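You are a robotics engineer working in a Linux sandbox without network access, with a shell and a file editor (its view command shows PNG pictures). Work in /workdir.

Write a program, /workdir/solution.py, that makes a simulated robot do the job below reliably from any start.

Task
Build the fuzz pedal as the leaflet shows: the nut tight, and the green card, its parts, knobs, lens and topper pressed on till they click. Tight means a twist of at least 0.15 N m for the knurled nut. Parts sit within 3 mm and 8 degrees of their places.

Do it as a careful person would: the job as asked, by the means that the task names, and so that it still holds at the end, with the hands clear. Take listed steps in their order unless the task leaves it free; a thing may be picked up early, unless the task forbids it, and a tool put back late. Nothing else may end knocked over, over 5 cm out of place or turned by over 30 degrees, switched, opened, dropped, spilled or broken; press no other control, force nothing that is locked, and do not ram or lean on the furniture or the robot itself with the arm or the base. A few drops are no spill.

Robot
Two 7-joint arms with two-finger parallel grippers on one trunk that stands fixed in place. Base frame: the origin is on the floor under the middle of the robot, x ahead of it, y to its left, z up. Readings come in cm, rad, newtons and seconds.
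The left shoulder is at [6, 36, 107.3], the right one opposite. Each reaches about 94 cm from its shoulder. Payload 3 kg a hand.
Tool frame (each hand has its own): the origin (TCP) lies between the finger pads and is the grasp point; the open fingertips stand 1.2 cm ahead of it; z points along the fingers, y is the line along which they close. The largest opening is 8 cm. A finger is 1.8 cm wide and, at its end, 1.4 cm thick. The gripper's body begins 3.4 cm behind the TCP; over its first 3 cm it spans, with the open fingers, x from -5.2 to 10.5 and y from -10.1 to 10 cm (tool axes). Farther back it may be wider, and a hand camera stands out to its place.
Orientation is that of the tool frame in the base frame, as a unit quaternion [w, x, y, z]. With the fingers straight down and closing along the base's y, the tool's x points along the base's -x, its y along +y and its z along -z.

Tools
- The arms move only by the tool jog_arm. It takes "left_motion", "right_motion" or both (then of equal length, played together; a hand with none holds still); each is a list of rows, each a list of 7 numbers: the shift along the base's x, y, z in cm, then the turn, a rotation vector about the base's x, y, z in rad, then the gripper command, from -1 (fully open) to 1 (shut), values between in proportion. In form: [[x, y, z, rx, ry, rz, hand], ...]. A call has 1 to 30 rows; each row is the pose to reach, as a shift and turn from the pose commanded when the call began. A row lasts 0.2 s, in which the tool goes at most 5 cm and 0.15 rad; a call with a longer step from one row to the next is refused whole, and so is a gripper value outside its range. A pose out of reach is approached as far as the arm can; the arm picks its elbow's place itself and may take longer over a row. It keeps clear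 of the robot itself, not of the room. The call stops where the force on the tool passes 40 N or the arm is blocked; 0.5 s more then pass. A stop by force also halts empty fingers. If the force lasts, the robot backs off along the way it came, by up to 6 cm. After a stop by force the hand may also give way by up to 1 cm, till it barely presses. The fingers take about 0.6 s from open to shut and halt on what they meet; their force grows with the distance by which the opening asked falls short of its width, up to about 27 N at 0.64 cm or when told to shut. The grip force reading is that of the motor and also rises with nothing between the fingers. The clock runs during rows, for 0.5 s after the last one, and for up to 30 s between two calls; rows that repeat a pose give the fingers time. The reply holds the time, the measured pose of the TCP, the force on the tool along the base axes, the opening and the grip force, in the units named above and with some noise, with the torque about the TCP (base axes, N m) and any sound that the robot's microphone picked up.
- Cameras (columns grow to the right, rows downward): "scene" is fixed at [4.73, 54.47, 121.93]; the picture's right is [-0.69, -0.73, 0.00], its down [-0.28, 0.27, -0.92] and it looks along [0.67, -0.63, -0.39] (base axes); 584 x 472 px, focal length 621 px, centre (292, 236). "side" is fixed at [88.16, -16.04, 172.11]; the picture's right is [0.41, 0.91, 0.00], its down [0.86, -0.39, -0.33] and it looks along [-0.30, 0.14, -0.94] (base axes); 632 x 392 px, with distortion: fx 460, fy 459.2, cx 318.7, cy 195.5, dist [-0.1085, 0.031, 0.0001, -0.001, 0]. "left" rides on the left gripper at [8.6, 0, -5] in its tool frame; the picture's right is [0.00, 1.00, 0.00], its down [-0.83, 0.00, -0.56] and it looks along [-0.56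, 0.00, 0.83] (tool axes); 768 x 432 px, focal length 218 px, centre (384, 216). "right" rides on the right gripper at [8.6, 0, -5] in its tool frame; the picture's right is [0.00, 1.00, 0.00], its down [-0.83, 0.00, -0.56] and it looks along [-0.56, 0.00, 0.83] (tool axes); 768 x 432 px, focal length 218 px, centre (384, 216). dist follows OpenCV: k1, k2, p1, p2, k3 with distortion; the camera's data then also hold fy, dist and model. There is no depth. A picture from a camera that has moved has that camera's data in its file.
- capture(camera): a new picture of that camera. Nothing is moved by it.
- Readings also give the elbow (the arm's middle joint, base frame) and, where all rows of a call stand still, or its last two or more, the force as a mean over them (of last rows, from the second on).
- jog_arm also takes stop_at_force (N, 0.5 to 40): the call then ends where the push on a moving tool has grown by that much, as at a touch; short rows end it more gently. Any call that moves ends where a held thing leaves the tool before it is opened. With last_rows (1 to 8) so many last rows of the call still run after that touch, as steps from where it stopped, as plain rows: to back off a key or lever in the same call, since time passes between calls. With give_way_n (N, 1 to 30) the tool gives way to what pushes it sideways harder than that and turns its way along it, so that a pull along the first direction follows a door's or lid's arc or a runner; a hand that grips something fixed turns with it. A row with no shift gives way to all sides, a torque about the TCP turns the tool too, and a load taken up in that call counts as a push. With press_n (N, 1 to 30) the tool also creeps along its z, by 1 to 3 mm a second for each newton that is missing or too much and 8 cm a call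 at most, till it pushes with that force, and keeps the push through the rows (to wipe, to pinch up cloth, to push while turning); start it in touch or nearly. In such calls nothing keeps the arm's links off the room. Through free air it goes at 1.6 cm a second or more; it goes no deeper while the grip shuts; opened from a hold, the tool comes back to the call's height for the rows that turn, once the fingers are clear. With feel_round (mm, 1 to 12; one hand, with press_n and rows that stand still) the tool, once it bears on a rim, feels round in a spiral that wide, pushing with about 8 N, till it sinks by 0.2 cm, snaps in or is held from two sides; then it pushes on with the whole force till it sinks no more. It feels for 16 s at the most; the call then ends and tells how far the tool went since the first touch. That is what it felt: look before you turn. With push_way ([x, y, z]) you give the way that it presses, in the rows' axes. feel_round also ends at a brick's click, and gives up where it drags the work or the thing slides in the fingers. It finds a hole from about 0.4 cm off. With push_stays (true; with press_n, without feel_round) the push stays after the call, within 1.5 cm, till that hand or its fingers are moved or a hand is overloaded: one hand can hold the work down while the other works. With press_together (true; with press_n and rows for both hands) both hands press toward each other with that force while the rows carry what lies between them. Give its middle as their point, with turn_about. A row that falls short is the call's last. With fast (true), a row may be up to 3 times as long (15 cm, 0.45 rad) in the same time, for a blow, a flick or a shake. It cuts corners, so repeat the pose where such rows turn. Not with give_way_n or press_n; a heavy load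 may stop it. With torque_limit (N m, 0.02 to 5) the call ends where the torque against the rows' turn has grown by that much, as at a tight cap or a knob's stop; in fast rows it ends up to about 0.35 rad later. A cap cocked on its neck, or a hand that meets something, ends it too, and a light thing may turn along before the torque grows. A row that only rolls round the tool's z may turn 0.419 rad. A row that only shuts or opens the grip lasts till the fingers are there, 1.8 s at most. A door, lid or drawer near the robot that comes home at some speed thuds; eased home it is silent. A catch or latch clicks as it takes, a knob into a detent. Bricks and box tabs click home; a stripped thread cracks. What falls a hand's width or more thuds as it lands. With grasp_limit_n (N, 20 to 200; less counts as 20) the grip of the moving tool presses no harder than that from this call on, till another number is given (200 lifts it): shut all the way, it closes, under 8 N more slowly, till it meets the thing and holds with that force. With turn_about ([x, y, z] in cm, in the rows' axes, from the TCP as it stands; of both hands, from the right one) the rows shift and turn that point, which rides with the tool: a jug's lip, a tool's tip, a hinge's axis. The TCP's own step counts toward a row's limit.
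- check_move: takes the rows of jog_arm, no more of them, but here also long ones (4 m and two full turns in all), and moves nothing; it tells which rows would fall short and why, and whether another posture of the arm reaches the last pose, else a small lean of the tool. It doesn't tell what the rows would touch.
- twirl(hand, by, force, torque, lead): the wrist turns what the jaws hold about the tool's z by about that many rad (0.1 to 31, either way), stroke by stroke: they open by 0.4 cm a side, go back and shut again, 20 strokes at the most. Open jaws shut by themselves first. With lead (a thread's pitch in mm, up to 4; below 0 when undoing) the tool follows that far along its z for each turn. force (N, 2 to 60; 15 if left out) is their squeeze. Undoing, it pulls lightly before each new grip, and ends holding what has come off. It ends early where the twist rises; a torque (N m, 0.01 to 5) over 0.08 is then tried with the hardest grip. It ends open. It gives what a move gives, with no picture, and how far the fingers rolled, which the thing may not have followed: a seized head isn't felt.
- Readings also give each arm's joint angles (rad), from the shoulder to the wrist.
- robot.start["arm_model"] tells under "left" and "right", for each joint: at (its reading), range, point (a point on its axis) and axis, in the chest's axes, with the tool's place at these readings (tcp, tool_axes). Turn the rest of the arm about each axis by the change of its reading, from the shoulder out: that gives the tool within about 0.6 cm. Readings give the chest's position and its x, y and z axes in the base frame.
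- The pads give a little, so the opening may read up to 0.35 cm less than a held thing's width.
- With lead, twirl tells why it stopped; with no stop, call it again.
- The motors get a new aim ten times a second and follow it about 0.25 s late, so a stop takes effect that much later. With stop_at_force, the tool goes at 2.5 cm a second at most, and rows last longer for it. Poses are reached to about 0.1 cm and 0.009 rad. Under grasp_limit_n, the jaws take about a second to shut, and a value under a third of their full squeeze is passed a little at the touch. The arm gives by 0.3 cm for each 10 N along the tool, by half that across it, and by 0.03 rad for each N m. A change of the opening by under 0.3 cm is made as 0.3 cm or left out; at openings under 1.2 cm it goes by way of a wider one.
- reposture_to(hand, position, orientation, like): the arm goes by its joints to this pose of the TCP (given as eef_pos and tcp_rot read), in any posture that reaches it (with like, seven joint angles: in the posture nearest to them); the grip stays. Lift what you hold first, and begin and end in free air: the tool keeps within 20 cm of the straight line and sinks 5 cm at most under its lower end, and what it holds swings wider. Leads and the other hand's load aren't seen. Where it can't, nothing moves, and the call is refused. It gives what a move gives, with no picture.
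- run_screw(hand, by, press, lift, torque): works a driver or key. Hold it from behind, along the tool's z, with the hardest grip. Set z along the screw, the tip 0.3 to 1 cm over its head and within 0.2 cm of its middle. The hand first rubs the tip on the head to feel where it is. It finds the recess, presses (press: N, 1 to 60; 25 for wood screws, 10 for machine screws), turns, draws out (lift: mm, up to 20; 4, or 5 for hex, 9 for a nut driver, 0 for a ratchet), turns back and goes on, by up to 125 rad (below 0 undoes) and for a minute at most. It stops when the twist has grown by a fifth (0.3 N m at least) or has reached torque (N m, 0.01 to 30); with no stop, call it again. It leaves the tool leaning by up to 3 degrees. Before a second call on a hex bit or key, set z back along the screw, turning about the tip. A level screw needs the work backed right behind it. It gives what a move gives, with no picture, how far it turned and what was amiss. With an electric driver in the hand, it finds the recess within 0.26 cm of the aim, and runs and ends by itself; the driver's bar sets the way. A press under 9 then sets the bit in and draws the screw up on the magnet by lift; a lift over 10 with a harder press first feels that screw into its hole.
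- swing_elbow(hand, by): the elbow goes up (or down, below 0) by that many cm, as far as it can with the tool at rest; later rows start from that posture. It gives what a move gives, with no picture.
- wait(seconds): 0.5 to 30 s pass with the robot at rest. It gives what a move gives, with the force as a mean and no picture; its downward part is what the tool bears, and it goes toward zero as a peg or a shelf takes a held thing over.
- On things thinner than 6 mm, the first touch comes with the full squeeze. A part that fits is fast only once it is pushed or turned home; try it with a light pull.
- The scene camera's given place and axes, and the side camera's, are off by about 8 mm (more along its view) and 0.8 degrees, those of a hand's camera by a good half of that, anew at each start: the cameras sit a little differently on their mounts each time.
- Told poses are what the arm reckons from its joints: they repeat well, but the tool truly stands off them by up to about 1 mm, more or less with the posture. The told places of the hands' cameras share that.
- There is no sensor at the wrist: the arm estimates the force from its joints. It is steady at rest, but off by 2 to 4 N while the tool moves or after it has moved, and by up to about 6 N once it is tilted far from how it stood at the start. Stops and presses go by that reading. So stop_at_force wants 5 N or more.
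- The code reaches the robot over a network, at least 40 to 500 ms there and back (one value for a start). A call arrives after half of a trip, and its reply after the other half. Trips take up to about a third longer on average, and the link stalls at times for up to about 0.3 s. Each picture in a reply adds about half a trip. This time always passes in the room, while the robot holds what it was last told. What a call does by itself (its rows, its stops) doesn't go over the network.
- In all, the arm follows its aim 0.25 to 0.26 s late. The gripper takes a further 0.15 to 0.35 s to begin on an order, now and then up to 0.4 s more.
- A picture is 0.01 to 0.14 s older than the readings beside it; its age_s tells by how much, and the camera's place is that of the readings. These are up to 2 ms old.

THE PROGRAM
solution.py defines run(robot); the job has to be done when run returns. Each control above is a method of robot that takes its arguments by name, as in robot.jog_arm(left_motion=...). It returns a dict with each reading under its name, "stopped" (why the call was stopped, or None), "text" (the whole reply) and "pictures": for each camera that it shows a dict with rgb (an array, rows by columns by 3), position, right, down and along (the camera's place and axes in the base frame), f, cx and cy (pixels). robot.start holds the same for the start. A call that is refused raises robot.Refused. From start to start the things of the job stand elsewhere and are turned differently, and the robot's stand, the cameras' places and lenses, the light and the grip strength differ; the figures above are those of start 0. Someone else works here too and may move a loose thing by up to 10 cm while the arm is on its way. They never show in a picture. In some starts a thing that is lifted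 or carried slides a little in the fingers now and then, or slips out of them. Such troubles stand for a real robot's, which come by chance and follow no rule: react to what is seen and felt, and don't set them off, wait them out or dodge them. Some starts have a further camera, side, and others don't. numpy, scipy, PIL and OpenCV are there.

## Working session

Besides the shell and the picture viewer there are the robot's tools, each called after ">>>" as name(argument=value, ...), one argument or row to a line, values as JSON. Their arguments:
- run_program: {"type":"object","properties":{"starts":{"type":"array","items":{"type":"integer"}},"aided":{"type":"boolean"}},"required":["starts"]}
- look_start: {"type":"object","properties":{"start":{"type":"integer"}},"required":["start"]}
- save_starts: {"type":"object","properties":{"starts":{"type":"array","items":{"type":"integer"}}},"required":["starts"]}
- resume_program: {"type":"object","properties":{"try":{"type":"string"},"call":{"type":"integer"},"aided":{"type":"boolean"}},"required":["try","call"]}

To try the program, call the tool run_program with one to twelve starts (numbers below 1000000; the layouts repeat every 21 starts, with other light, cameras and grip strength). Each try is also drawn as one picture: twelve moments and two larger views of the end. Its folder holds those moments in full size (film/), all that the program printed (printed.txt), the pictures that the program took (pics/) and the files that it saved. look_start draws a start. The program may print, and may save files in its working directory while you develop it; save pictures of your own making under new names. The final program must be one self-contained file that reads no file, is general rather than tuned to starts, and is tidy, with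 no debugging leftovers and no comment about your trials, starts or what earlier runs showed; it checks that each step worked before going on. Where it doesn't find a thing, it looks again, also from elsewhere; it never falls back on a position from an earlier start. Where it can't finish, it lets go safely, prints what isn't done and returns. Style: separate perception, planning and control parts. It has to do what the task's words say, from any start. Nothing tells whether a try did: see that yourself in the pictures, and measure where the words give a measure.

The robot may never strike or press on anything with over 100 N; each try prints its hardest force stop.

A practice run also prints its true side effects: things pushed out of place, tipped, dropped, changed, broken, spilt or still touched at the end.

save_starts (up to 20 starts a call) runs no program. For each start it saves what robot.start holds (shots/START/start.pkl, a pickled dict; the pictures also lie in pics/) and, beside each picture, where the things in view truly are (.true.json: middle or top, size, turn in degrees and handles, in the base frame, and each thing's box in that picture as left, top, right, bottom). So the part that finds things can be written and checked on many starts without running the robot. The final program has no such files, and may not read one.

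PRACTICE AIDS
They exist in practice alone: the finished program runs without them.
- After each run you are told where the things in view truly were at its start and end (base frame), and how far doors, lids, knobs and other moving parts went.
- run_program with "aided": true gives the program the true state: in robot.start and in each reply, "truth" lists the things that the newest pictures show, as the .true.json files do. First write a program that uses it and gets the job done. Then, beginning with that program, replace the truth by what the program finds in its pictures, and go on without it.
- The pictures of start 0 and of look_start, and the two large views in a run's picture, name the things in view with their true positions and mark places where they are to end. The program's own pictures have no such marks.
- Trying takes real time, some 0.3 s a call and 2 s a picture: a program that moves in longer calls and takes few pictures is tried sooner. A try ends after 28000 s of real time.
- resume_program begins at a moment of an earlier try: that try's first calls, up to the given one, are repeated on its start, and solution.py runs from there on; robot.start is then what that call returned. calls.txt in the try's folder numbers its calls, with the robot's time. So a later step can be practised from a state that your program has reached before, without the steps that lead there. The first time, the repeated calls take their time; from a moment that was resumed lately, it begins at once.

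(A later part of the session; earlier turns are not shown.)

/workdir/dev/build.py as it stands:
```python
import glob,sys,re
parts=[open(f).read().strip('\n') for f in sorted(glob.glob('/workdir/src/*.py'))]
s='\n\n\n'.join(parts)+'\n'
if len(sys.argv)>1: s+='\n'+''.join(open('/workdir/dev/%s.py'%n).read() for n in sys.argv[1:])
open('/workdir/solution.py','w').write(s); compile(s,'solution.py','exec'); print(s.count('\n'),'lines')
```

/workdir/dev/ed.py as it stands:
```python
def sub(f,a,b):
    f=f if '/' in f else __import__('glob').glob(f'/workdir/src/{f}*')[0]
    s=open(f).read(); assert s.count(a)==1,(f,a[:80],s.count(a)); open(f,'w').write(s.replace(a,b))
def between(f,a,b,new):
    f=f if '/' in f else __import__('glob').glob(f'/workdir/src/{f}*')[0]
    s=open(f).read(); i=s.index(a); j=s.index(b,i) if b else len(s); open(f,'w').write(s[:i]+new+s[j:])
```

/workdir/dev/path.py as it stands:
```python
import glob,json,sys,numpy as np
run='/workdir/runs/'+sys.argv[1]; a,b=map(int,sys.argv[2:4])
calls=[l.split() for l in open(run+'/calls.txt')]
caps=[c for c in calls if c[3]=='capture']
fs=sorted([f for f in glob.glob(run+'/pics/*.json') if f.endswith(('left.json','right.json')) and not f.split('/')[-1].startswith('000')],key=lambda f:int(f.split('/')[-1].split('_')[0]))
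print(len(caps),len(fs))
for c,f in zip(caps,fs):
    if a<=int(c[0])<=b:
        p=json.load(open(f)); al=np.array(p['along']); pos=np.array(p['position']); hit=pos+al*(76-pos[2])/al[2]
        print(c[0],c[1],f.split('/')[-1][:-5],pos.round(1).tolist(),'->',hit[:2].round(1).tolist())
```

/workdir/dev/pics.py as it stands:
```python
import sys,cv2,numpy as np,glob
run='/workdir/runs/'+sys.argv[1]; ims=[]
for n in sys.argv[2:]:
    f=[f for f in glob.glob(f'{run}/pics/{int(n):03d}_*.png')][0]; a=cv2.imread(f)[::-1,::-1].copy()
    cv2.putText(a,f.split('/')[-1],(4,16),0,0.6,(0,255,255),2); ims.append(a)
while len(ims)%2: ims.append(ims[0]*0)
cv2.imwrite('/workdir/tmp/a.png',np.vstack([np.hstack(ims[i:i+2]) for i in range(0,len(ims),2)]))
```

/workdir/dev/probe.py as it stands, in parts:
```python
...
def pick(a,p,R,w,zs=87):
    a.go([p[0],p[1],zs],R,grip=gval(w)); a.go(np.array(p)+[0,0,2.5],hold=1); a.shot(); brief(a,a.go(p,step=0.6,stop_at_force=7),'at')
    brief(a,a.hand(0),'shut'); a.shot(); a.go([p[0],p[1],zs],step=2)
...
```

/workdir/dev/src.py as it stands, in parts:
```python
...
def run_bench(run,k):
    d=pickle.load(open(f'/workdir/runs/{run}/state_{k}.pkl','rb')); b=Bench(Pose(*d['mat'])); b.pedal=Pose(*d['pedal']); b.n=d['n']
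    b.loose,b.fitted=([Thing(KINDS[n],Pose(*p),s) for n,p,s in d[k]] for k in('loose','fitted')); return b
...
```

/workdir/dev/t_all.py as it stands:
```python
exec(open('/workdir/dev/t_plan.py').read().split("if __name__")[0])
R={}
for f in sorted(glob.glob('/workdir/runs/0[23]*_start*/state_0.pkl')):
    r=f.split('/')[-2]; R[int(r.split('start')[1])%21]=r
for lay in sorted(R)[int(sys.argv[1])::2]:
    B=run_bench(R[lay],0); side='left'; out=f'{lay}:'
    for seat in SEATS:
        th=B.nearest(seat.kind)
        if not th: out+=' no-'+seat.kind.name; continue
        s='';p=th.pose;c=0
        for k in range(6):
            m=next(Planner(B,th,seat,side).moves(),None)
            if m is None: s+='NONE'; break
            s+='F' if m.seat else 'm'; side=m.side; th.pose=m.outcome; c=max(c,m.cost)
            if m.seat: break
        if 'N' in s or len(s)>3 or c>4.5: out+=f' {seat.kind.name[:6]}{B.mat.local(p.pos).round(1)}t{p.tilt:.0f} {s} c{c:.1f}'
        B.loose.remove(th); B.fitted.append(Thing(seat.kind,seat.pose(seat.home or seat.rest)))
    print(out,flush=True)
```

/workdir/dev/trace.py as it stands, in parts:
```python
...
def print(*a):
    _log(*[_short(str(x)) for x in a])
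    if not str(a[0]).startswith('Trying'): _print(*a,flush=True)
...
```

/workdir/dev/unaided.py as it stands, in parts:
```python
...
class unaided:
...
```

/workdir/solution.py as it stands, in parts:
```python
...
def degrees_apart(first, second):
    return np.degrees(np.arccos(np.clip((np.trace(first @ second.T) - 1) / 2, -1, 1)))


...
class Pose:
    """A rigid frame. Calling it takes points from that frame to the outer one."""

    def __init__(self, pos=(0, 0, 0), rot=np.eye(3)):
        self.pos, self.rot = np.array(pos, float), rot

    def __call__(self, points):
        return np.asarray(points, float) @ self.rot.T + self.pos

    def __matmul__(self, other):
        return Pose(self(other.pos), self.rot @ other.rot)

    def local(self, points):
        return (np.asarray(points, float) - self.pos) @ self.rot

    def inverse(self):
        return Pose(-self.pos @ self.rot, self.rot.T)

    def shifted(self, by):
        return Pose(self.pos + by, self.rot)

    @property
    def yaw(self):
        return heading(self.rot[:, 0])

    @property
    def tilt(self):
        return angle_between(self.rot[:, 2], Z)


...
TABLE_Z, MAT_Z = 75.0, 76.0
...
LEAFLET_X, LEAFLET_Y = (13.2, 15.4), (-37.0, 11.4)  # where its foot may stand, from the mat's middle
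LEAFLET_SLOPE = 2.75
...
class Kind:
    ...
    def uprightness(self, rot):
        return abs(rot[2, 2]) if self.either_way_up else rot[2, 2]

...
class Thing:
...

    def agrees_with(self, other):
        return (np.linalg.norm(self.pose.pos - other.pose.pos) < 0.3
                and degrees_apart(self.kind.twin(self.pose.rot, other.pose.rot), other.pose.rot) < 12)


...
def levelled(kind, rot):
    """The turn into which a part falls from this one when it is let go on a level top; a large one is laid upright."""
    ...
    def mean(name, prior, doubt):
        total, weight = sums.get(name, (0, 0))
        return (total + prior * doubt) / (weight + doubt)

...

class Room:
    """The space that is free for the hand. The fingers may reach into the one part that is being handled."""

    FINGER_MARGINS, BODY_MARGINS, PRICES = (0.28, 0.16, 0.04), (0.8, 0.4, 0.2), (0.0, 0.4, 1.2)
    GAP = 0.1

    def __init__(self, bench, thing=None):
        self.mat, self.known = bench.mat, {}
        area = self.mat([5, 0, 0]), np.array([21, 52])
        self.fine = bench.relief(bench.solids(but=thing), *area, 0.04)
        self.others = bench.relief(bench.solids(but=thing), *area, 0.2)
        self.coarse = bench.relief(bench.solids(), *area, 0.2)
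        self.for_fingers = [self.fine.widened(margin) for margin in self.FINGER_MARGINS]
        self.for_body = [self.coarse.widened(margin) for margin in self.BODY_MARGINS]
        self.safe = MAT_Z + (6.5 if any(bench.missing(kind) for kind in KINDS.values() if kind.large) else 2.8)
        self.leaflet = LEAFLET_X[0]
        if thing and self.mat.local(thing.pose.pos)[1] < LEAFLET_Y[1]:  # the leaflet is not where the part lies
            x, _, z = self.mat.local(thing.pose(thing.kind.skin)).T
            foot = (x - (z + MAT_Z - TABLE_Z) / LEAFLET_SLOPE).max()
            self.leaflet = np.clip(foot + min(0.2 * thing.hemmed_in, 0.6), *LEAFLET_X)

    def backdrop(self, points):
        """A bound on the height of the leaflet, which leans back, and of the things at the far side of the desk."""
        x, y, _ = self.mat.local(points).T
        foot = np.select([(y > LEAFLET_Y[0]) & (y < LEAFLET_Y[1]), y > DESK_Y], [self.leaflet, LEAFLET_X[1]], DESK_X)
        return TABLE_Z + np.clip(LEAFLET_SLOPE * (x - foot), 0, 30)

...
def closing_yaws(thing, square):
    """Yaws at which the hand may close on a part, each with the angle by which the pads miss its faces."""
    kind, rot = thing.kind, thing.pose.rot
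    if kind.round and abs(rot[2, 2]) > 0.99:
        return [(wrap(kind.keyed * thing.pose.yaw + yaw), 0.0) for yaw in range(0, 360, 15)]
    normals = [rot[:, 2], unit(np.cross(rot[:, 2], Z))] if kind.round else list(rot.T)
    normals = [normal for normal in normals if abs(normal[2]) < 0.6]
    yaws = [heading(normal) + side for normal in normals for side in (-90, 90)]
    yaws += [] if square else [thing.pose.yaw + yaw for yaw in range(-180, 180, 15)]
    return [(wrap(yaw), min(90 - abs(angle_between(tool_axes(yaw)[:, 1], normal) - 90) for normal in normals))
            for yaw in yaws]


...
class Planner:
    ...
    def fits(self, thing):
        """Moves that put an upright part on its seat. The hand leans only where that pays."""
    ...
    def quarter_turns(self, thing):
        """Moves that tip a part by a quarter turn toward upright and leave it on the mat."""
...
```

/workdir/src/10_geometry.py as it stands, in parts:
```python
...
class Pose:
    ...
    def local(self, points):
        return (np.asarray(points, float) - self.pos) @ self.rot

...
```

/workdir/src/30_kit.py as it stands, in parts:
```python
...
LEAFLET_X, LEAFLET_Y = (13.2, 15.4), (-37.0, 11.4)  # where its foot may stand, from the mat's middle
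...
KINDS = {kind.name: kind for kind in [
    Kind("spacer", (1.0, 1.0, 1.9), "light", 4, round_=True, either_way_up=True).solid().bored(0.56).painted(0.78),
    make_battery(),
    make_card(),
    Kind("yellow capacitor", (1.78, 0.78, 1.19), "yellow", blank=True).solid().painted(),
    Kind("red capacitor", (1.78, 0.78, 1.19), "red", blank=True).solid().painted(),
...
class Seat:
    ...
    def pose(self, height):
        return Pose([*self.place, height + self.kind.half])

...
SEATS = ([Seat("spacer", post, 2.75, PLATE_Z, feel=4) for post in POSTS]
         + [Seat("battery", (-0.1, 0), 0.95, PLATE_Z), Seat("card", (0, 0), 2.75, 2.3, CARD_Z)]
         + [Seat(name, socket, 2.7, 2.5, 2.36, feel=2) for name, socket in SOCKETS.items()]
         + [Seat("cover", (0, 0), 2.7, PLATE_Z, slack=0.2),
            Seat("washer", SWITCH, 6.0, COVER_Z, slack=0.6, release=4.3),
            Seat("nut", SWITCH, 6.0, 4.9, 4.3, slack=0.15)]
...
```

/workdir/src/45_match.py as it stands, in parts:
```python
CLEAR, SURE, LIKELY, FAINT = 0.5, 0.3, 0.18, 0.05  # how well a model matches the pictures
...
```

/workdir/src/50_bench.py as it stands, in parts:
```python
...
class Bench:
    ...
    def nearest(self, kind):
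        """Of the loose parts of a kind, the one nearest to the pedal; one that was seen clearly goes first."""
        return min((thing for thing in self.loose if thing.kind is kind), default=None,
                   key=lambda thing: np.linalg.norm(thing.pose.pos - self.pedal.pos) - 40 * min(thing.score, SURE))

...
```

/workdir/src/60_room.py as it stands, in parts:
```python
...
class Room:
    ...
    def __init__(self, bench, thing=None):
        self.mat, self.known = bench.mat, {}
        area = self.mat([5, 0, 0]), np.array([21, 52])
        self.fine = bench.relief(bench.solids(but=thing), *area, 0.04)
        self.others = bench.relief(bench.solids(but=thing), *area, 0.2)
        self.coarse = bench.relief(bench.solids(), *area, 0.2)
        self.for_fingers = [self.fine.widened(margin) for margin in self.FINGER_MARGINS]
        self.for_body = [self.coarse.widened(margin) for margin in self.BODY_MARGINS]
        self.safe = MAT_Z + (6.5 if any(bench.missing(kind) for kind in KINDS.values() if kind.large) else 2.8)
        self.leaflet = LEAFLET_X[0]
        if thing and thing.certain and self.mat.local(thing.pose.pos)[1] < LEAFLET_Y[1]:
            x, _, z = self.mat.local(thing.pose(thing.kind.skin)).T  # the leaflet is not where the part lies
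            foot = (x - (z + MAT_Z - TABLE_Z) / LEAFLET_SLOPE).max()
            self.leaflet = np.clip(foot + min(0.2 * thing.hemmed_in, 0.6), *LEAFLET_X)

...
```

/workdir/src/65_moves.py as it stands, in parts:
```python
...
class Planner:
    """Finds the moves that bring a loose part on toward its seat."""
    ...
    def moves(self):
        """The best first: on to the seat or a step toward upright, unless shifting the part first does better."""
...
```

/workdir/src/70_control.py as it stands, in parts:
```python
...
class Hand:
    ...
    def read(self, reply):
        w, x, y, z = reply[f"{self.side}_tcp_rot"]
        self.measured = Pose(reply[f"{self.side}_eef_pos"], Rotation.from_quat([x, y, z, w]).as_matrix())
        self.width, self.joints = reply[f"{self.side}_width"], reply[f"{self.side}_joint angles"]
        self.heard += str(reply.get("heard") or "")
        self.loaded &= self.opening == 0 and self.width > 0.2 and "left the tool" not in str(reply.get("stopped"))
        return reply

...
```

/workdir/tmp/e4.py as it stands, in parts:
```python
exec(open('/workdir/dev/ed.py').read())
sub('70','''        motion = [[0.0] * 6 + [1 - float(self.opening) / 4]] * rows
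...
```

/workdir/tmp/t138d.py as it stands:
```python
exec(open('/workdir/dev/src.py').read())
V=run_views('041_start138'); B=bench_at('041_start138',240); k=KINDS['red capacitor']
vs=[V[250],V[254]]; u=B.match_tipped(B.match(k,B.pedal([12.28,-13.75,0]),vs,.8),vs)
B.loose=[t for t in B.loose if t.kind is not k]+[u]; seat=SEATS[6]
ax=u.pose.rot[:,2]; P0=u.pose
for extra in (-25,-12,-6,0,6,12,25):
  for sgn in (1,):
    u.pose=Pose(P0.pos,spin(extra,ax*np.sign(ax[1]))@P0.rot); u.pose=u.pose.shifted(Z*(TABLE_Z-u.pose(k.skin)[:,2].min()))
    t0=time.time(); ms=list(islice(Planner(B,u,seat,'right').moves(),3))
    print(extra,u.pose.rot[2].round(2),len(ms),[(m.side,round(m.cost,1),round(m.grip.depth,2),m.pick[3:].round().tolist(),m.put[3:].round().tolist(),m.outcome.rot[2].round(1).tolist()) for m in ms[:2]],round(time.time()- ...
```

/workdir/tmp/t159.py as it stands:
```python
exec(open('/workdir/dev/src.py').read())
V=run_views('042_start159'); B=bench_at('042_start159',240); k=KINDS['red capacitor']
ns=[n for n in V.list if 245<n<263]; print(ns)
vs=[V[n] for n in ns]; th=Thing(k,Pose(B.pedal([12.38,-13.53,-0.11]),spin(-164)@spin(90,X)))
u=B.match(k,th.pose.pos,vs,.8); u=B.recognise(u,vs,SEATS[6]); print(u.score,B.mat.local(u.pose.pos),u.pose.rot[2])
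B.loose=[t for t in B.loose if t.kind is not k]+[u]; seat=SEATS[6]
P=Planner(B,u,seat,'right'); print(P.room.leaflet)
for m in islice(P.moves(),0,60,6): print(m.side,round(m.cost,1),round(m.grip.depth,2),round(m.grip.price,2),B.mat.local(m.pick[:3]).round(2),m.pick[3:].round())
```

```bash
cd /workdir && (timeout 560 python3 dev/t_all.py 0 > tmp/all0.txt & timeout 560 python3 dev/t_all.py 1 > tmp/all1.txt; wait); cat tmp/all0.txt tmp/all1.txt | awk 'NF>1'; python3 tmp/t138d.py | cut -c1-200; python3 dev/build.py && python3 dev/mock.py 42 | tail -3; awk 'length>120' solution.py
```

```text
10: chip[ 11.  -17.1   0.1]t102 mmF c5.0
7: yellow[-11.7 -11.4  -0.6]t90 mmmF c2.8
15: chip[ 13.3 -16.9  -0.6]t90 NONE c0.0
-25 [-0.97 -0.22 -0.02] 3 [('right', np.float64(2.4), np.float64(0.56), [14.0, -20.0], [14.0, -32.0], [-1.0, 0.0, -0.0]), ('right', np.float64(2.3), np.float64(0.56), [14.0, -20.0], [14.0, -32.0], [-1
-12 [-0.9  -0.44 -0.02] 3 [('right', np.float64(3.2), np.float64(0.34), [16.0, -20.0], [-44.0, 44.0], [0.0, -1.0, -0.0]), ('right', np.float64(3.4), np.float64(0.34), [16.0, -20.0], [-74.0, 44.0], [0.
-6 [-0.85 -0.53 -0.02] 3 [('right', np.float64(3.7), np.float64(0.29), [17.0, -20.0], [-43.0, 38.0], [0.0, -1.0, -0.0]), ('right', np.float64(3.5), np.float64(0.29), [17.0, -20.0], [-73.0, 38.0], [0.0
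0 [-0.79 -0.61 -0.02] 3 [('right', np.float64(4.1), np.float64(0.21), [17.0, -20.0], [-43.0, 32.0], [0.0, -1.0, -0.0]), ('right', np.float64(4.1), np.float64(0.21), [17.0, -20.0], [17.0, 32.0], [0.0, 
6 [-0.72 -0.69 -0.02] 3 [('right', np.float64(4.3), np.float64(0.13), [17.0, -20.0], [17.0, 26.0], [0.0, -1.0, -0.0]), ('right', np.float64(4.4), np.float64(0.13), [17.0, -20.0], [-13.0, 26.0], [0.0, 
12 [-0.64 -0.77 -0.02] 3 [('right', np.float64(4.5), np.float64(0.16), [2.0, -27.0], [2.0, 11.0], [0.0, -1.0, -0.0]), ('right', np.float64(4.3), np.float64(0.16), [2.0, -27.0], [-28.0, 11.0], [0.0, -1
25 [-0.45 -0.89 -0.02] 3 [('right', np.float64(4.4), np.float64(0.15), [3.0, -20.0], [3.0, 6.0], [0.0, -1.0, -0.0]), ('right', np.float64(4.3), np.float64(0.15), [3.0, -20.0], [-27.0, 6.0], [0.0, -1.0
2300 lines
The pedal is built.
```

```bash
cd /workdir && grep -h "chip (1[23]\.\|MAT.*(1[23]\." runs/0[2-4]*_start{36,57,99,120,141}/trace.txt 2>/dev/null | cut -c1-130; echo; grep -h "see .*(1[3-9]\.\|NOT .*(1[3-9]\." runs/0[2-4]*/trace.txt | cut -c1-120 | tail -30
```

```text
[410]  see chip (13.20,-16.94,-0.57) yaw92 t90 s0.62 v1  TRUE d[0.1, -0.1, -0.0] y-78 t90
[415]  MAT r c3.0 d0.32 p0.0 w1.98 (12.40,-16.96,0.58)y2p-25 > (-1.14,-15.68,1.56)y62p51  TRUE d[0.2, -0.1, 0.0] y-78 t90
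[419]  see chip (13.20,-16.97,-0.55) yaw92 t90 s0.50 v1  TRUE d[-0.0, -0.1, -0.0] y-78 t90
[424]  MAT r c2.9 d0.33 p0.0 w1.98 (12.41,-17.00,0.58)y2p-25 > (-1.07,-15.70,1.56)y62p51  TRUE d[-0.0, -0.0, -0.1] y-78 t90

[170]  see spacer (16.05,22.75,-0.05) yaw7 t0 s0.67 v1  TRUE d[-0.0, -0.1, -0.1] y-147 t0
[179]  see spacer (16.08,22.77,-0.04) yaw8 t0 s0.59 v1  TRUE d[-0.0, -0.1, -0.1] y-147 t0
[188]  see spacer (16.08,22.76,-0.04) yaw8 t0 s0.77 v1  TRUE d[-0.0, -0.1, -0.1] y-147 t0
[197]  see spacer (16.08,22.76,-0.04) yaw8 t0 s0.78 v1  TRUE d[-0.0, -0.1, -0.1] y-147 t0
[206]  see spacer (16.10,22.74,-0.04) yaw8 t0 s0.78 v1  TRUE d[-0.0, -0.1, -0.1] y-147 t0
[215]  see spacer (16.07,22.77,-0.04) yaw8 t0 s0.68 v1  TRUE d[-0.0, -0.1, -0.1] y-147 t0
[224]  see spacer (16.08,22.76,-0.04) yaw9 t0 s0.66 v1  TRUE d[-0.0, -0.1, -0.1] y-147 t0
[233]  see spacer (16.07,22.75,-0.04) yaw9 t0 s0.67 v1  TRUE d[-0.0, -0.1, -0.1] y-147 t0
[242]  see spacer (16.07,22.74,-0.04) yaw8 t0 s0.65 v1  TRUE d[-0.0, -0.1, -0.1] y-147 t0
[251]  see spacer (16.09,22.77,-0.04) yaw8 t0 s0.66 v1  TRUE d[-0.0, -0.1, -0.1] y-147 t0
[260]  see spacer (16.08,22.77,-0.04) yaw9 t0 s0.65 v1  TRUE d[-0.0, -0.1, -0.1] y-147 t0
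[269]  see spacer (16.08,22.75,-0.04) yaw9 t0 s0.62 v1  TRUE d[-0.0, -0.1, -0.1] y-147 t0
[278]  see spacer (16.08,22.76,-0.04) yaw9 t0 s0.67 v1  TRUE d[-0.0, -0.1, -0.1] y-147 t0
[287]  see spacer (16.09,22.74,-0.05) yaw9 t0 s0.64 v1  TRUE d[-0.0, -0.1, -0.1] y-147 t0
[296]  see spacer (16.07,22.77,-0.05) yaw9 t0 s0.76 v1  TRUE d[-0.0, -0.1, -0.1] y-147 t0
[105]  see spacer (13.74,27.60,-0.01) yaw6 t0 s0.66 v1  TRUE d[-0.1, -0.0, -0.1] y-166 t0
[106]  see spacer (13.72,27.65,-0.05) yaw5 t0 s0.68 v1  TRUE d[-0.1, -0.1, -0.1] y-166 t0
[73]  see spacer (13.59,29.80,-0.02) yaw-6 t0 s0.73 v1  TRUE d[0.0, 0.0, -0.1] y114 t0
[105]  see spacer (13.88,24.91,-0.01) yaw-5 t0 s0.78 v1  TRUE d[-0.1, 0.1, -0.1] y-80 t0
[410]  see chip (13.20,-16.94,-0.57) yaw92 t90 s0.62 v1  TRUE d[0.1, -0.1, -0.0] y-78 t90
[49]  see spacer (13.85,23.29,-0.02) yaw-7 t0 s0.61 v1  TRUE d[-0.1, 0.0, -0.1] y107 t0
[104]  see spacer (14.21,26.38,-0.06) yaw0 t0 s0.80 v1  TRUE d[0.1, 0.0, -0.0] y-51 t0
[74]  see spacer (13.30,17.16,-0.03) yaw2 t0 s0.55 v1  TRUE d[-0.0, 0.0, -0.1] y0 t0
[73]  see spacer (13.45,29.99,-0.04) yaw7 t0 s0.67 v1  TRUE d[0.0, -0.0, -0.1] y114 t0
[104]  see spacer (13.83,24.98,-0.03) yaw0 t0 s0.74 v1  TRUE d[0.0, -0.0, -0.1] y-81 t0
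[419]  see chip (13.20,-16.97,-0.55) yaw92 t90 s0.50 v1  TRUE d[-0.0, -0.1, -0.0] y-78 t90
[49]  see spacer (13.71,23.32,-0.02) yaw1 t0 s0.60 v1  TRUE d[-0.0, -0.0, -0.1] y107 t0
[131]  see spacer (14.14,26.39,-0.02) yaw-5 t0 s0.80 v1  TRUE d[0.0, 0.0, -0.1] y-51 t0
[108]  see spacer (13.33,17.11,-0.04) yaw0 t0 s0.54 v1  TRUE d[-0.0, 0.0, -0.1] y0 t0
[162]  see spacer (13.50,37.58,-0.03) yaw4 t0 s0.73 v1  TRUE d[-0.1, -0.0, -0.1] y12 t0
```

```bash
cd /workdir && cat > tmp/e5.py <<'EOF'
exec(open('/workdir/dev/ed.py').read())
sub('60','''        if thing and thing.certain and self.mat.local(thing.pose.pos)[1] < LEAFLET_Y[1]:
''','''        believed = thing and (thing.score > SURE or thing.hemmed_in > 1)
        if believed and self.mat.local(thing.pose.pos)[1] < LEAFLET_Y[1]:
''')
EOF
python3 tmp/e5.py; cat > tmp/t15.py <<'EOF'
exec(open('/workdir/dev/src.py').read())
for run in sorted(glob.glob('/workdir/runs/0[234]*_start*/state_8.pkl')):
    r=run.split('/')[-2]
    if int(r.split('start')[1])%21!=15: continue
    B=run_bench(r,8); th=B.nearest(KINDS['chip'])
    if not th: continue
    print(r,B.mat.local(th.pose.pos),th.score); th.score=.5
    for h in (0,1,2):
        th.hemmed_in=h; P=Planner(B,th,SEATS[8],'right'); print(h,P.room.leaflet,[(round(m.cost,1),round(m.grip.depth,2),m.pick[3:].round().tolist()) for m in islice(P.moves(),2)])
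EOF
python3 tmp/t15.py
```

```text
037_start120 [ 13.294 -16.859  -0.566] 0.4018340376815003
0 13.737440842591367 [(np.float64(3.5), np.float64(0.19), [2.0, -25.0]), (np.float64(3.3), np.float64(0.31), [2.0, -20.0])]
1 13.937440842591366 [(np.float64(3.1), np.float64(0.28), [2.0, -25.0]), (np.float64(3.2), np.float64(0.28), [2.0, -25.0])]
2 14.137440842591367 [(np.float64(2.9), np.float64(0.39), [2.0, -15.0]), (np.float64(3.1), np.float64(0.39), [2.0, -15.0])]
041_start141 [ 13.285 -16.969  -0.552] 0.38933968011726516
0 13.724690802822877 [(np.float64(3.5), np.float64(0.28), [3.0, -25.0]), (np.float64(3.3), np.float64(0.32), [3.0, -20.0])]
1 13.924690802822877 [(np.float64(3.1), np.float64(0.29), [3.0, -25.0]), (np.float64(3.2), np.float64(0.29), [3.0, -25.0])]
2 14.124690802822878 [(np.float64(2.9), np.float64(0.33), [3.0, -25.0]), (np.float64(3.0), np.float64(0.33), [3.0, -25.0])]
```

```bash
cd /workdir && cat > tmp/e6.py <<'EOF'
exec(open('/workdir/dev/ed.py').read())
between('60','        self.leaflet = LEAFLET_X[0]\n','    def backdrop','''        self.leaflet = leaflet_foot(self.mat, thing) if thing else LEAFLET_X[0]

''')
sub('60','''class Room:
''','''def leaflet_foot(mat, thing):
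    """How far back the leaflet must stand for a part to lie where it does. One that leans may lean on the leaflet."""
    x, y, z = mat.local(thing.pose(thing.kind.skin)).T
    if y.mean() > LEAFLET_Y[1] or thing.score < SURE and thing.hemmed_in < 2:
        return LEAFLET_X[0]
    spare = min(0.2 * (thing.level + thing.hemmed_in), 0.6)
    return np.clip((x - (z + MAT_Z - TABLE_Z) / LEAFLET_SLOPE).max() + spare, *LEAFLET_X)


class Room:
''')
sub('45','''    def agrees_with(self, other):''','''    @property
    def level(self):
        return degrees_apart(self.pose.rot, levelled(self.kind, self.pose.rot)) < (4 if self.kind.large else 7)

    def agrees_with(self, other):''')
sub('65','''        kind, rot = thing.kind, thing.pose.rot
        if degrees_apart(rot, levelled(kind, rot)) > (4 if kind.large else 7):
            return []
        return self.fits(thing) if kind.uprightness(rot) > 0.9 else self.quarter_turns(thing)
''','''        if not thing.level:
            return []
        return self.fits(thing) if thing.kind.uprightness(thing.pose.rot) > 0.9 else self.quarter_turns(thing)
''')
EOF
python3 tmp/e6.py; python3 tmp/t15.py; python3 tmp/t159.py; python3 dev/build.py && python3 dev/mock.py 42 | tail -3; awk 'length>120' solution.py; cp solution.py keep/solution_044.py; cp -r src keep/src_044
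```

```text
037_start120 [ 13.294 -16.859  -0.566] 0.4018340376815003
0 13.937440842591366 [(np.float64(3.1), np.float64(0.28), [2.0, -25.0]), (np.float64(3.2), np.float64(0.28), [2.0, -25.0])]
1 14.137440842591367 [(np.float64(2.9), np.float64(0.39), [2.0, -15.0]), (np.float64(3.1), np.float64(0.39), [2.0, -15.0])]
2 14.337440842591366 [(np.float64(2.7), np.float64(0.44), [2.0, -15.0]), (np.float64(2.8), np.float64(0.44), [2.0, -15.0])]
041_start141 [ 13.285 -16.969  -0.552] 0.38933968011726516
0 13.924690802822877 [(np.float64(3.1), np.float64(0.29), [3.0, -25.0]), (np.float64(3.2), np.float64(0.29), [3.0, -25.0])]
1 14.124690802822878 [(np.float64(2.9), np.float64(0.33), [3.0, -25.0]), (np.float64(3.0), np.float64(0.33), [3.0, -25.0])]
2 14.324690802822877 [(np.float64(2.7), np.float64(0.44), [3.0, -15.0]), (np.float64(2.8), np.float64(0.44), [3.0, -15.0])]
[248, 252, 256, 262]
0.33760074951959596 [ 12.359 -13.559  -0.108] [-0.776  0.631  0.02 ]
13.2
right 4.3 0.23 0.49 [ 11.68 -13.75   1.35] [ 16. -27.]
right 5.9 0.15 0.82 [ 11.75 -13.57   0.6 ] [181.  35.]
left 7.2 0.19 1.29 [ 11.83 -13.71   1.32] [-164.   51.]
right 4.3 0.23 0.49 [ 11.68 -13.75   1.35] [ 16. -27.]
2308 lines
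The pedal is built.
```

>>> run_program(
  starts=[156,158,160,161,162,163,175,176],
)

```text
start 156: the program ran to its end; ended at 1445 s after 657 calls; force stops 0; side effects: none; picture: runs/044_start156/film.png
truly, at the start (base frame, cm): pedal battery middle [75.1, 18.5, 76.8], turned -46.0 degrees; board spacer middle [75.3, 13.4, 75.9], turned -81.0 degrees; board spacer middle [65.9, 27.1, 75.9], turned -120.0 degrees; board spacer middle [65.0, 19.9, 76.9], turned -180.0 degrees; board spacer middle [60.4, 31.3, 75.9], turned -131.0 degrees; pedal cover middle [58.7, 1.4, 77.8], turned 95.0 degrees; switch washer middle [70.0, -28.5, 77.0], turned -90.0 degrees; pedal circuit card middle [64.2, 12.2, 78.8], turned -90.0 degrees; chip middle [53.9, -7.2, 76.4], turned 169.0 degrees; film capacitor middle [76.3, -31.4, 75.6], turned 12.0 degrees; film capacitor middle [58.4, -15.5, 76.6], turned -90.0 degrees; knurled nut middle [66.8, -34.6, 76.4], turned 129.0 degrees; pedal knob middle [54.3, -34.2, 76.7], turned -2.0 degrees; pedal knob middle [64.2, -22.0, 76.7], turned -90.0 degrees; pedal knob middle [53.8, -17.5, 76.7], turned -179.0 degrees; lamp lens middle [72.6, -32.0, 76.5], turned 179.0 degrees
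truly, at the end (base frame, cm): pedal battery middle [64.3, -7.0, 77.2], turned -90.0 degrees; board spacer middle [69.9, -9.0, 77.2], turned -80.0 degrees; board spacer middle [69.8, -5.0, 77.2], turned 155.0 degrees; pedal cover middle [64.2, -6.9, 78.2], turned -90.0 degrees; switch washer middle [60.1, -7.0, 80.1], turned -91.0 degrees; pedal circuit card middle [64.3, -7.0, 80.1], turned -90.0 degrees; chip middle [63.3, -5.5, 78.8], turned -90.0 degrees; film capacitor middle [64.6, -8.7, 79.0], turned 90.0 degrees; film capacitor middle [62.2, -8.7, 79.0], turned -90.0 degrees; knurled nut middle [60.1, -7.0, 80.7], turned 114.0 degrees; pedal knob middle [66.3, -7.0, 80.9], turned -89.0 degrees; pedal knob middle [68.9, -5.6, 80.9], turned -86.0 degrees; pedal knob middle [68.9, -8.4, 80.9], turned -90.0 degrees; lamp lens middle [63.3, -7.0, 80.6], turned 180.0 degrees; switch topper middle [60.1, -7.0, 82.0], turned 129.0 degrees
The pedal is built.

start 158: the program ran to its end; ended at 1742 s after 712 calls; force stops 0; side effects: none; picture: runs/044_start158/film.png
truly, at the start (base frame, cm): pedal battery middle [56.0, 28.1, 76.9], turned -17.0 degrees; board spacer middle [61.3, 32.4, 75.9], turned 119.0 degrees; board spacer middle [44.2, 19.3, 76.9], turned -149.0 degrees; board spacer middle [61.2, 21.6, 76.9], turned 64.0 degrees; board spacer middle [52.3, 36.1, 75.9], turned 30.0 degrees; pedal cover middle [54.2, 8.8, 77.8], turned -90.0 degrees; switch washer middle [60.0, -23.5, 77.0], turned -90.0 degrees; pedal circuit card middle [54.2, 17.2, 78.8], turned -90.0 degrees; chip middle [55.9, -26.7, 76.4], turned 77.0 degrees; film capacitor middle [42.5, -24.4, 75.4], turned 46.0 degrees; film capacitor middle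 [46.8, -32.3, 76.4], turned -96.0 degrees; knurled nut middle [62.3, -33.1, 76.4], turned 1.0 degrees; pedal knob middle [64.3, -26.1, 76.7], turned 104.0 degrees; pedal knob middle [54.2, -17.0, 76.7], turned -90.0 degrees; pedal knob middle [57.7, -33.7, 76.7], turned -62.0 degrees; lamp lens middle [51.3, -30.8, 76.5], turned 12.0 degrees
truly, at the end (base frame, cm): pedal battery middle [54.3, -2.0, 77.2], turned -90.0 degrees; board spacer middle [48.7, -3.9, 77.2], turned 165.0 degrees; board spacer middle [59.9, 0.1, 77.2], turned 94.0 degrees; board spacer middle [48.7, 0.0, 77.2], turned 31.0 degrees; pedal cover middle [54.3, -1.9, 78.2], turned -90.0 degrees; switch washer middle [50.1, -2.0, 80.1], turned -90.0 degrees; pedal circuit card middle [54.3, -2.0, 80.1], turned -90.0 degrees; chip middle [53.3, -0.5, 78.8], turned -90.0 degrees; film capacitor middle [54.6, -3.7, 79.0], turned -90.0 degrees; film capacitor middle [52.2, -3.7, 79.0], turned -90.0 degrees; knurled nut middle [50.1, -2.0, 80.7], turned -12.0 degrees; pedal knob middle [58.9, -0.6, 80.9], turned -90.0 degrees; pedal knob middle [58.9, -3.4, 80.9], turned -90.0 degrees; pedal knob middle [56.3, -2.0, 80.9], turned -90.0 degrees; lamp lens middle [53.3, -2.0, 80.6], turned 11.0 degrees; switch topper middle [50.1, -2.0, 82.0], turned 90.0 degrees
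The pedal is built.

start 160: the program ran to its end; ended at 1519 s after 667 calls; force stops 0; side effects: none; picture: runs/044_start160/film.png
truly, at the start (base frame, cm): pedal battery middle [65.6, 27.8, 76.3], turned 76.0 degrees; board spacer middle [70.3, 16.9, 76.9], turned 28.0 degrees; board spacer middle [82.7, 22.9, 75.9], turned 24.0 degrees; board spacer middle [71.0, 26.9, 75.9], turned -111.0 degrees; board spacer middle [76.8, 25.4, 76.9], turned -10.0 degrees; pedal cover middle [69.2, 3.8, 77.8], turned -90.0 degrees; switch washer middle [75.0, -28.5, 77.0], turned -90.0 degrees; pedal circuit card middle [69.2, 12.2, 78.8], turned -90.0 degrees; chip middle [66.4, -32.3, 76.4], turned 46.0 degrees; film capacitor middle [79.0, -34.2, 76.4], turned -78.0 degrees; film capacitor middle [56.6, -9.7, 75.6], turned 128.0 degrees; knurled nut middle [72.8, -39.1, 76.4], turned 176.0 degrees; pedal knob middle [67.6, -37.7, 76.7], turned -98.0 degrees; pedal knob middle [57.9, -31.7, 75.9], turned -92.0 degrees; pedal knob middle [61.1, -37.6, 76.7], turned -45.0 degrees; lamp lens middle [57.8, -27.0, 75.5], turned -5.0 degrees
truly, at the end (base frame, cm): pedal battery middle [69.2, -6.9, 77.2], turned -90.0 degrees; board spacer middle [74.9, -8.9, 77.2], turned 40.0 degrees; board spacer middle [74.9, -4.9, 77.2], turned 23.0 degrees; board spacer middle [63.6, -4.9, 77.2], turned -111.0 degrees; board spacer middle [63.7, -9.0, 77.2], turned -10.0 degrees; pedal cover middle [69.3, -6.9, 78.2], turned -90.0 degrees; switch washer middle [65.1, -6.9, 80.1], turned -164.0 degrees; pedal circuit card middle [69.3, -7.0, 80.1], turned -90.0 degrees; chip middle [68.3, -5.5, 78.8], turned -90.0 degrees; film capacitor middle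 [69.6, -8.7, 79.0], turned -91.0 degrees; film capacitor middle [67.2, -8.7, 79.0], turned 90.0 degrees; knurled nut middle [65.1, -7.0, 80.7], turned 156.0 degrees; pedal knob middle [73.9, -5.5, 80.9], turned -90.0 degrees; pedal knob middle [73.9, -8.3, 80.9], turned -90.0 degrees; pedal knob middle [71.3, -7.0, 80.9], turned -89.0 degrees; lamp lens middle [68.3, -7.0, 80.6], turned -4.0 degrees
Trying again: stopped in row 12 (right hand): the held thing left the tool; the commanded pose is now the measured one.
The pedal is built.

start 161: the program ran to its end; ended at 1739 s after 755 calls; force stops 0; side effects: none; picture: runs/044_start161/film.png
truly, at the start (base frame, cm): pedal battery middle [52.7, 34.5, 75.9], turned -135.0 degrees; board spacer middle [63.0, 23.0, 75.9], turned -171.0 degrees; board spacer middle [58.4, 21.3, 76.9], turned 161.0 degrees; board spacer middle [40.9, 31.9, 75.9], turned -157.0 degrees; board spacer middle [58.3, 12.8, 76.9], turned 25.0 degrees; pedal cover middle [49.2, 8.8, 77.8], turned -90.0 degrees; switch washer middle [55.0, -23.5, 77.0], turned -90.0 degrees; pedal circuit card middle [49.2, 17.2, 78.8], turned -90.0 degrees; chip middle [55.4, -10.5, 77.0], turned -90.0 degrees; film capacitor middle [54.2, -32.4, 76.4], turned -26.0 degrees; film capacitor middle [38.1, -12.3, 76.0], turned 165.0 degrees; knurled nut middle [49.2, -32.4, 76.4], turned 124.0 degrees; pedal knob middle [55.0, -17.0, 76.7], turned -90.0 degrees; pedal knob middle [37.5, -25.6, 75.7], turned 179.0 degrees; pedal knob middle [37.4, -21.4, 75.7], turned -6.0 degrees; lamp lens middle [36.9, -29.8, 75.6], turned 76.0 degrees
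truly, at the end (base frame, cm): pedal battery middle [49.2, -2.1, 77.2], turned -90.0 degrees; board spacer middle [43.6, -4.0, 77.2], turned -171.0 degrees; board spacer middle [54.8, -0.1, 77.2], turned 159.0 degrees; board spacer middle [43.7, -0.1, 77.2], turned -157.0 degrees; board spacer middle [54.8, -4.0, 77.2], turned 25.0 degrees; pedal cover middle [49.2, -2.1, 78.2], turned -90.0 degrees; switch washer middle [45.0, -2.0, 80.1], turned -90.0 degrees; pedal circuit card middle [49.3, -2.1, 80.1], turned -90.0 degrees; chip middle [48.3, -0.6, 78.8], turned -89.0 degrees; film capacitor middle [49.6, -3.8, 79.0], turned -90.0 degrees; film capacitor middle [47.2, -3.8, 79.0], turned 90.0 degrees; knurled nut middle [45.1, -2.1, 80.7], turned 107.0 degrees; pedal knob middle [53.9, -3.5, 80.9], turned -90.0 degrees; pedal knob middle [51.3, -2.1, 80.9], turned -91.0 degrees; pedal knob middle [53.9, -0.7, 80.9], turned -90.0 degrees; lamp lens middle [48.3, -2.1, 80.6], turned 80.0 degrees
The pedal is built.

start 162: the program ran to its end; ended at 1643 s after 745 calls; force stops 0; side effects: none; picture: runs/044_start162/film.png
truly, at the start (base frame, cm): pedal battery middle [44.0, 11.7, 76.9], turned -99.0 degrees; board spacer middle [53.6, 17.9, 76.9], turned 20.0 degrees; board spacer middle [66.6, 20.1, 75.9], turned 68.0 degrees; board spacer middle [54.7, 32.7, 75.9], turned -57.0 degrees; board spacer middle [62.0, 25.0, 76.9], turned 154.0 degrees; pedal cover middle [54.2, 3.8, 77.8], turned -90.0 degrees; switch washer middle [60.0, -28.5, 77.0], turned -90.0 degrees; pedal circuit card middle [54.2, 12.2, 78.8], turned -90.0 degrees; chip middle [67.5, -24.0, 75.4], turned -168.0 degrees; film capacitor middle [56.8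, -35.4, 76.4], turned 98.0 degrees; film capacitor middle [42.6, -27.3, 75.4], turned -33.0 degrees; knurled nut middle [42.7, -20.1, 75.9], turned -33.0 degrees; pedal knob middle [50.8, -30.7, 76.7], turned 173.0 degrees; pedal knob middle [64.3, -7.4, 76.7], turned 85.0 degrees; pedal knob middle [63.3, -38.3, 76.7], turned -71.0 degrees; lamp lens middle [42.4, -35.6, 75.5], turned -76.0 degrees
truly, at the end (base frame, cm): board spacer middle [59.9, -9.0, 77.2], turned 42.0 degrees; board spacer middle [59.9, -4.9, 77.2], turned 66.0 degrees; board spacer middle [48.7, -5.0, 77.2], turned -55.0 degrees; board spacer middle [48.7, -8.9, 77.2], turned 154.0 degrees; pedal cover middle [54.3, -6.9, 78.2], turned -90.0 degrees; switch washer middle [50.1, -7.0, 80.1], turned -90.0 degrees; pedal circuit card middle [54.3, -6.9, 80.1], turned -90.0 degrees; chip middle [53.3, -5.4, 78.8], turned -91.0 degrees; film capacitor middle [54.6, -8.6, 79.0], turned 90.0 degrees; film capacitor middle [52.2, -8.6, 79.0], turned -90.0 degrees; knurled nut middle [50.1, -6.9, 80.7], turned -48.0 degrees; pedal knob middle [58.9, -5.5, 80.9], turned -90.0 degrees; pedal knob middle [58.9, -8.3, 80.9], turned -86.0 degrees; pedal knob middle [56.3, -6.9, 80.9], turned -89.0 degrees; lamp lens middle [53.3, -6.9, 80.6], turned -76.0 degrees; switch topper middle [50.1, -6.9, 82.0], turned -69.0 degrees
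The pedal is built.

start 163: the program ran to its end; ended at 2102 s after 933 calls; force stops 2, the hardest at 40 N; side effects: none; picture: runs/044_start163/film.png
truly, at the start (base frame, cm): pedal battery middle [51.3, 44.9, 75.9], turned 172.0 degrees; board spacer middle [59.3, 32.6, 76.9], turned -119.0 degrees; board spacer middle [61.4, 35.2, 75.9], turned 173.0 degrees; board spacer middle [58.7, 28.3, 76.9], turned -68.0 degrees; board spacer middle [62.0, 39.4, 75.5], turned 95.0 degrees; pedal cover middle [43.0, 18.8, 77.8], turned -94.0 degrees; switch washer middle [55.0, -13.5, 77.0], turned -90.0 degrees; pedal circuit card middle [49.2, 27.2, 78.8], turned -90.0 degrees; chip middle [58.8, 8.6, 76.4], turned -107.0 degrees; film capacitor middle [49.4, -0.5, 76.6], turned -90.0 degrees; film capacitor middle [37.8, 6.5, 75.4], turned -176.0 degrees; knurled nut middle [52.6, -18.1, 76.4], turned 71.0 degrees; pedal knob middle [42.7, -21.9, 76.7], turned 15.0 degrees; pedal knob middle [50.1, -24.4, 76.7], turned -100.0 degrees; pedal knob middle [36.5, -10.3, 75.9], turned 92.0 degrees; lamp lens middle [38.0, -16.7, 75.5], turned -94.0 degrees
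truly, at the end (base frame, cm): pedal battery middle [49.2, 8.1, 77.3], turned -91.0 degrees; board spacer middle [54.8, 10.0, 77.5], turned -101.0 degrees; board spacer middle [43.6, 6.2, 77.3], turned 171.0 degrees; board spacer middle [54.8, 6.0, 77.3], turned -71.0 degrees; board spacer middle [43.6, 10.2, 77.5], turned 81.0 degrees; pedal cover middle [49.2, 8.1, 78.3], turned -91.0 degrees; switch washer middle [45.0, 8.0, 80.3], turned -95.0 degrees; pedal circuit card middle [49.2, 8.0, 80.3], turned -91.0 degrees; chip middle [48.2, 9.6, 79.0], turned -91.0 degrees; film capacitor middle [49.5, 6.3, 79.0], turned -91.0 degrees; film capacitor middle [47.1, 6.4, 79.0], turned -91.0 degrees; knurled nut middle [45.0, 8.0, 80.8], turned 57.0 degrees; pedal knob middle [53.8, 9.3, 81.1], turned -93.0 degrees; pedal knob middle [51.2, 7.9, 81.1], turned -89.0 degrees; pedal knob middle [53.8, 6.5, 81.0], turned -90.0 degrees; lamp lens middle [48.2, 8.0, 80.7], turned -93.0 degrees
Trying again: stopped in row 9 (left hand): the held thing left the tool; the commanded pose is now the measured one.
Trying again: the washer did not sink on to its seat.
Trying again: stopped in row 7 (right hand): the force on the tool passed its limit at 40 N (the readings are from after the stop); the commanded pose is now the measured one.
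Trying again: there is no room to take the washer.
Trying again: there is no room to take the washer.
Trying again: there is no room to take the washer.
Trying again: there is no room to take the washer.
Trying again: there is no room to take the washer.
Trying again: there is no room to take the washer.
Trying again: there is no room to take the washer.
The pedal is built.

start 175: the program ran to its end; ended at 1768 s after 767 calls; force stops 0; side effects: none; picture: runs/044_start175/film.png
truly, at the start (base frame, cm): pedal battery middle [66.4, 22.1, 75.9], turned -163.0 degrees; board spacer middle [62.1, 3.9, 76.9], turned -86.0 degrees; board spacer middle [59.2, 24.1, 75.9], turned -155.0 degrees; board spacer middle [56.4, 12.2, 76.9], turned 128.0 degrees; board spacer middle [44.5, 7.3, 76.9], turned -54.0 degrees; pedal cover middle [54.2, -1.2, 77.8], turned -90.0 degrees; switch washer middle [60.0, -33.5, 77.0], turned -90.0 degrees; pedal circuit card middle [54.2, 7.2, 78.8], turned -90.0 degrees; chip middle [55.2, -36.9, 76.4], turned -127.0 degrees; film capacitor middle [58.4, -43.9, 76.4], turned 119.0 degrees; film capacitor middle [42.5, -23.4, 75.4], turned -155.0 degrees; knurled nut middle [43.2, -39.4, 76.1], turned 1.0 degrees; pedal knob middle [49.0, -37.9, 76.7], turned 90.0 degrees; pedal knob middle [63.0, -38.7, 76.7], turned 119.0 degrees; pedal knob middle [42.6, -33.5, 75.7], turned -69.0 degrees; lamp lens middle [49.2, -44.9, 76.5], turned -10.0 degrees
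truly, at the end (base frame, cm): pedal battery middle [54.3, -11.9, 77.2], turned -90.0 degrees; pedal cover middle [54.2, -12.0, 78.2], turned -90.0 degrees; switch washer middle [50.1, -12.0, 80.1], turned -91.0 degrees; pedal circuit card middle [54.3, -11.9, 80.1], turned -90.0 degrees; chip middle [53.3, -10.4, 78.8], turned -90.0 degrees; film capacitor middle [54.6, -13.6, 79.0], turned 91.0 degrees; film capacitor middle [52.2, -13.6, 79.0], turned -90.0 degrees; knurled nut middle [50.1, -11.9, 80.7], turned 8.0 degrees; pedal knob middle [58.9, -10.5, 80.9], turned -90.0 degrees; pedal knob middle [56.3, -11.9, 80.9], turned -90.0 degrees; pedal knob middle [58.9, -13.3, 80.9], turned -89.0 degrees; lamp lens middle [53.3, -11.9, 80.6], turned -11.0 degrees; switch topper middle [50.1, -11.9, 82.0], turned 139.0 degrees; parcel middle [74.2, 57.0, 78.5], turned -90.0 degrees; letter middle [76.8, -60.0, 75.2], turned -178.0 degrees; letter middle [76.8, -60.0, 75.1], turned -180.0 degrees
Trying again: stopped in row 11 (right hand): the held thing left the tool; the commanded pose is now the measured one.
The pedal is built.

start 176: the program ran to its end; ended at 1999 s after 912 calls; force stops 0; side effects: none; picture: runs/044_start176/film.png
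truly, at the start (base frame, cm): pedal battery middle [70.6, 2.4, 76.6], turned 63.0 degrees; board spacer middle [55.1, 26.9, 75.9], turned -84.0 degrees; board spacer middle [49.8, 12.7, 76.9], turned -2.0 degrees; board spacer middle [59.0, 12.7, 76.9], turned -107.0 degrees; board spacer middle [72.8, 15.6, 75.9], turned 104.0 degrees; pedal cover middle [59.2, -1.2, 77.8], turned -90.0 degrees; switch washer middle [65.0, -33.5, 77.0], turned -90.0 degrees; pedal circuit card middle [59.2, 7.2, 78.8], turned -90.0 degrees; chip middle [54.1, -40.8, 76.4], turned -111.0 degrees; film capacitor middle [47.0, -20.5, 75.4], turned -11.0 degrees; film capacitor middle [46.4, -13.9, 75.4], turned -35.0 degrees; knurled nut middle [47.8, -31.4, 75.9], turned 130.0 degrees; pedal knob middle [55.8, -37.4, 76.7], turned -94.0 degrees; pedal knob middle [47.5, -26.2, 76.1], turned -138.0 degrees; pedal knob middle [53.4, -27.0, 76.7], turned -90.0 degrees; lamp lens middle [69.0, -36.3, 76.5], turned -72.0 degrees
truly, at the end (base frame, cm): pedal battery middle [59.2, -12.0, 77.2], turned -90.0 degrees; board spacer middle [53.7, -10.0, 77.2], turned -84.0 degrees; board spacer middle [64.9, -10.1, 77.2], turned -17.0 degrees; board spacer middle [64.9, -14.0, 77.2], turned -94.0 degrees; board spacer middle [53.7, -14.0, 77.2], turned 129.0 degrees; pedal cover middle [59.2, -12.0, 78.2], turned -90.0 degrees; switch washer middle [55.1, -12.0, 80.1], turned -90.0 degrees; pedal circuit card middle [59.3, -12.0, 80.1], turned -90.0 degrees; chip middle [58.3, -10.5, 78.8], turned -90.0 degrees; film capacitor middle [59.6, -13.7, 79.0], turned 90.0 degrees; film capacitor middle [57.2, -13.7, 79.0], turned 90.0 degrees; knurled nut middle [55.1, -12.0, 80.7], turned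 150.0 degrees; pedal knob middle [61.3, -12.0, 80.9], turned -90.0 degrees; pedal knob middle [63.9, -10.6, 80.9], turned -90.0 degrees; pedal knob middle [63.9, -13.4, 80.9], turned -90.0 degrees; lamp lens middle [58.3, -12.0, 80.6], turned -69.0 degrees
Trying again: the spacer is no longer there.
The pedal is built.
```

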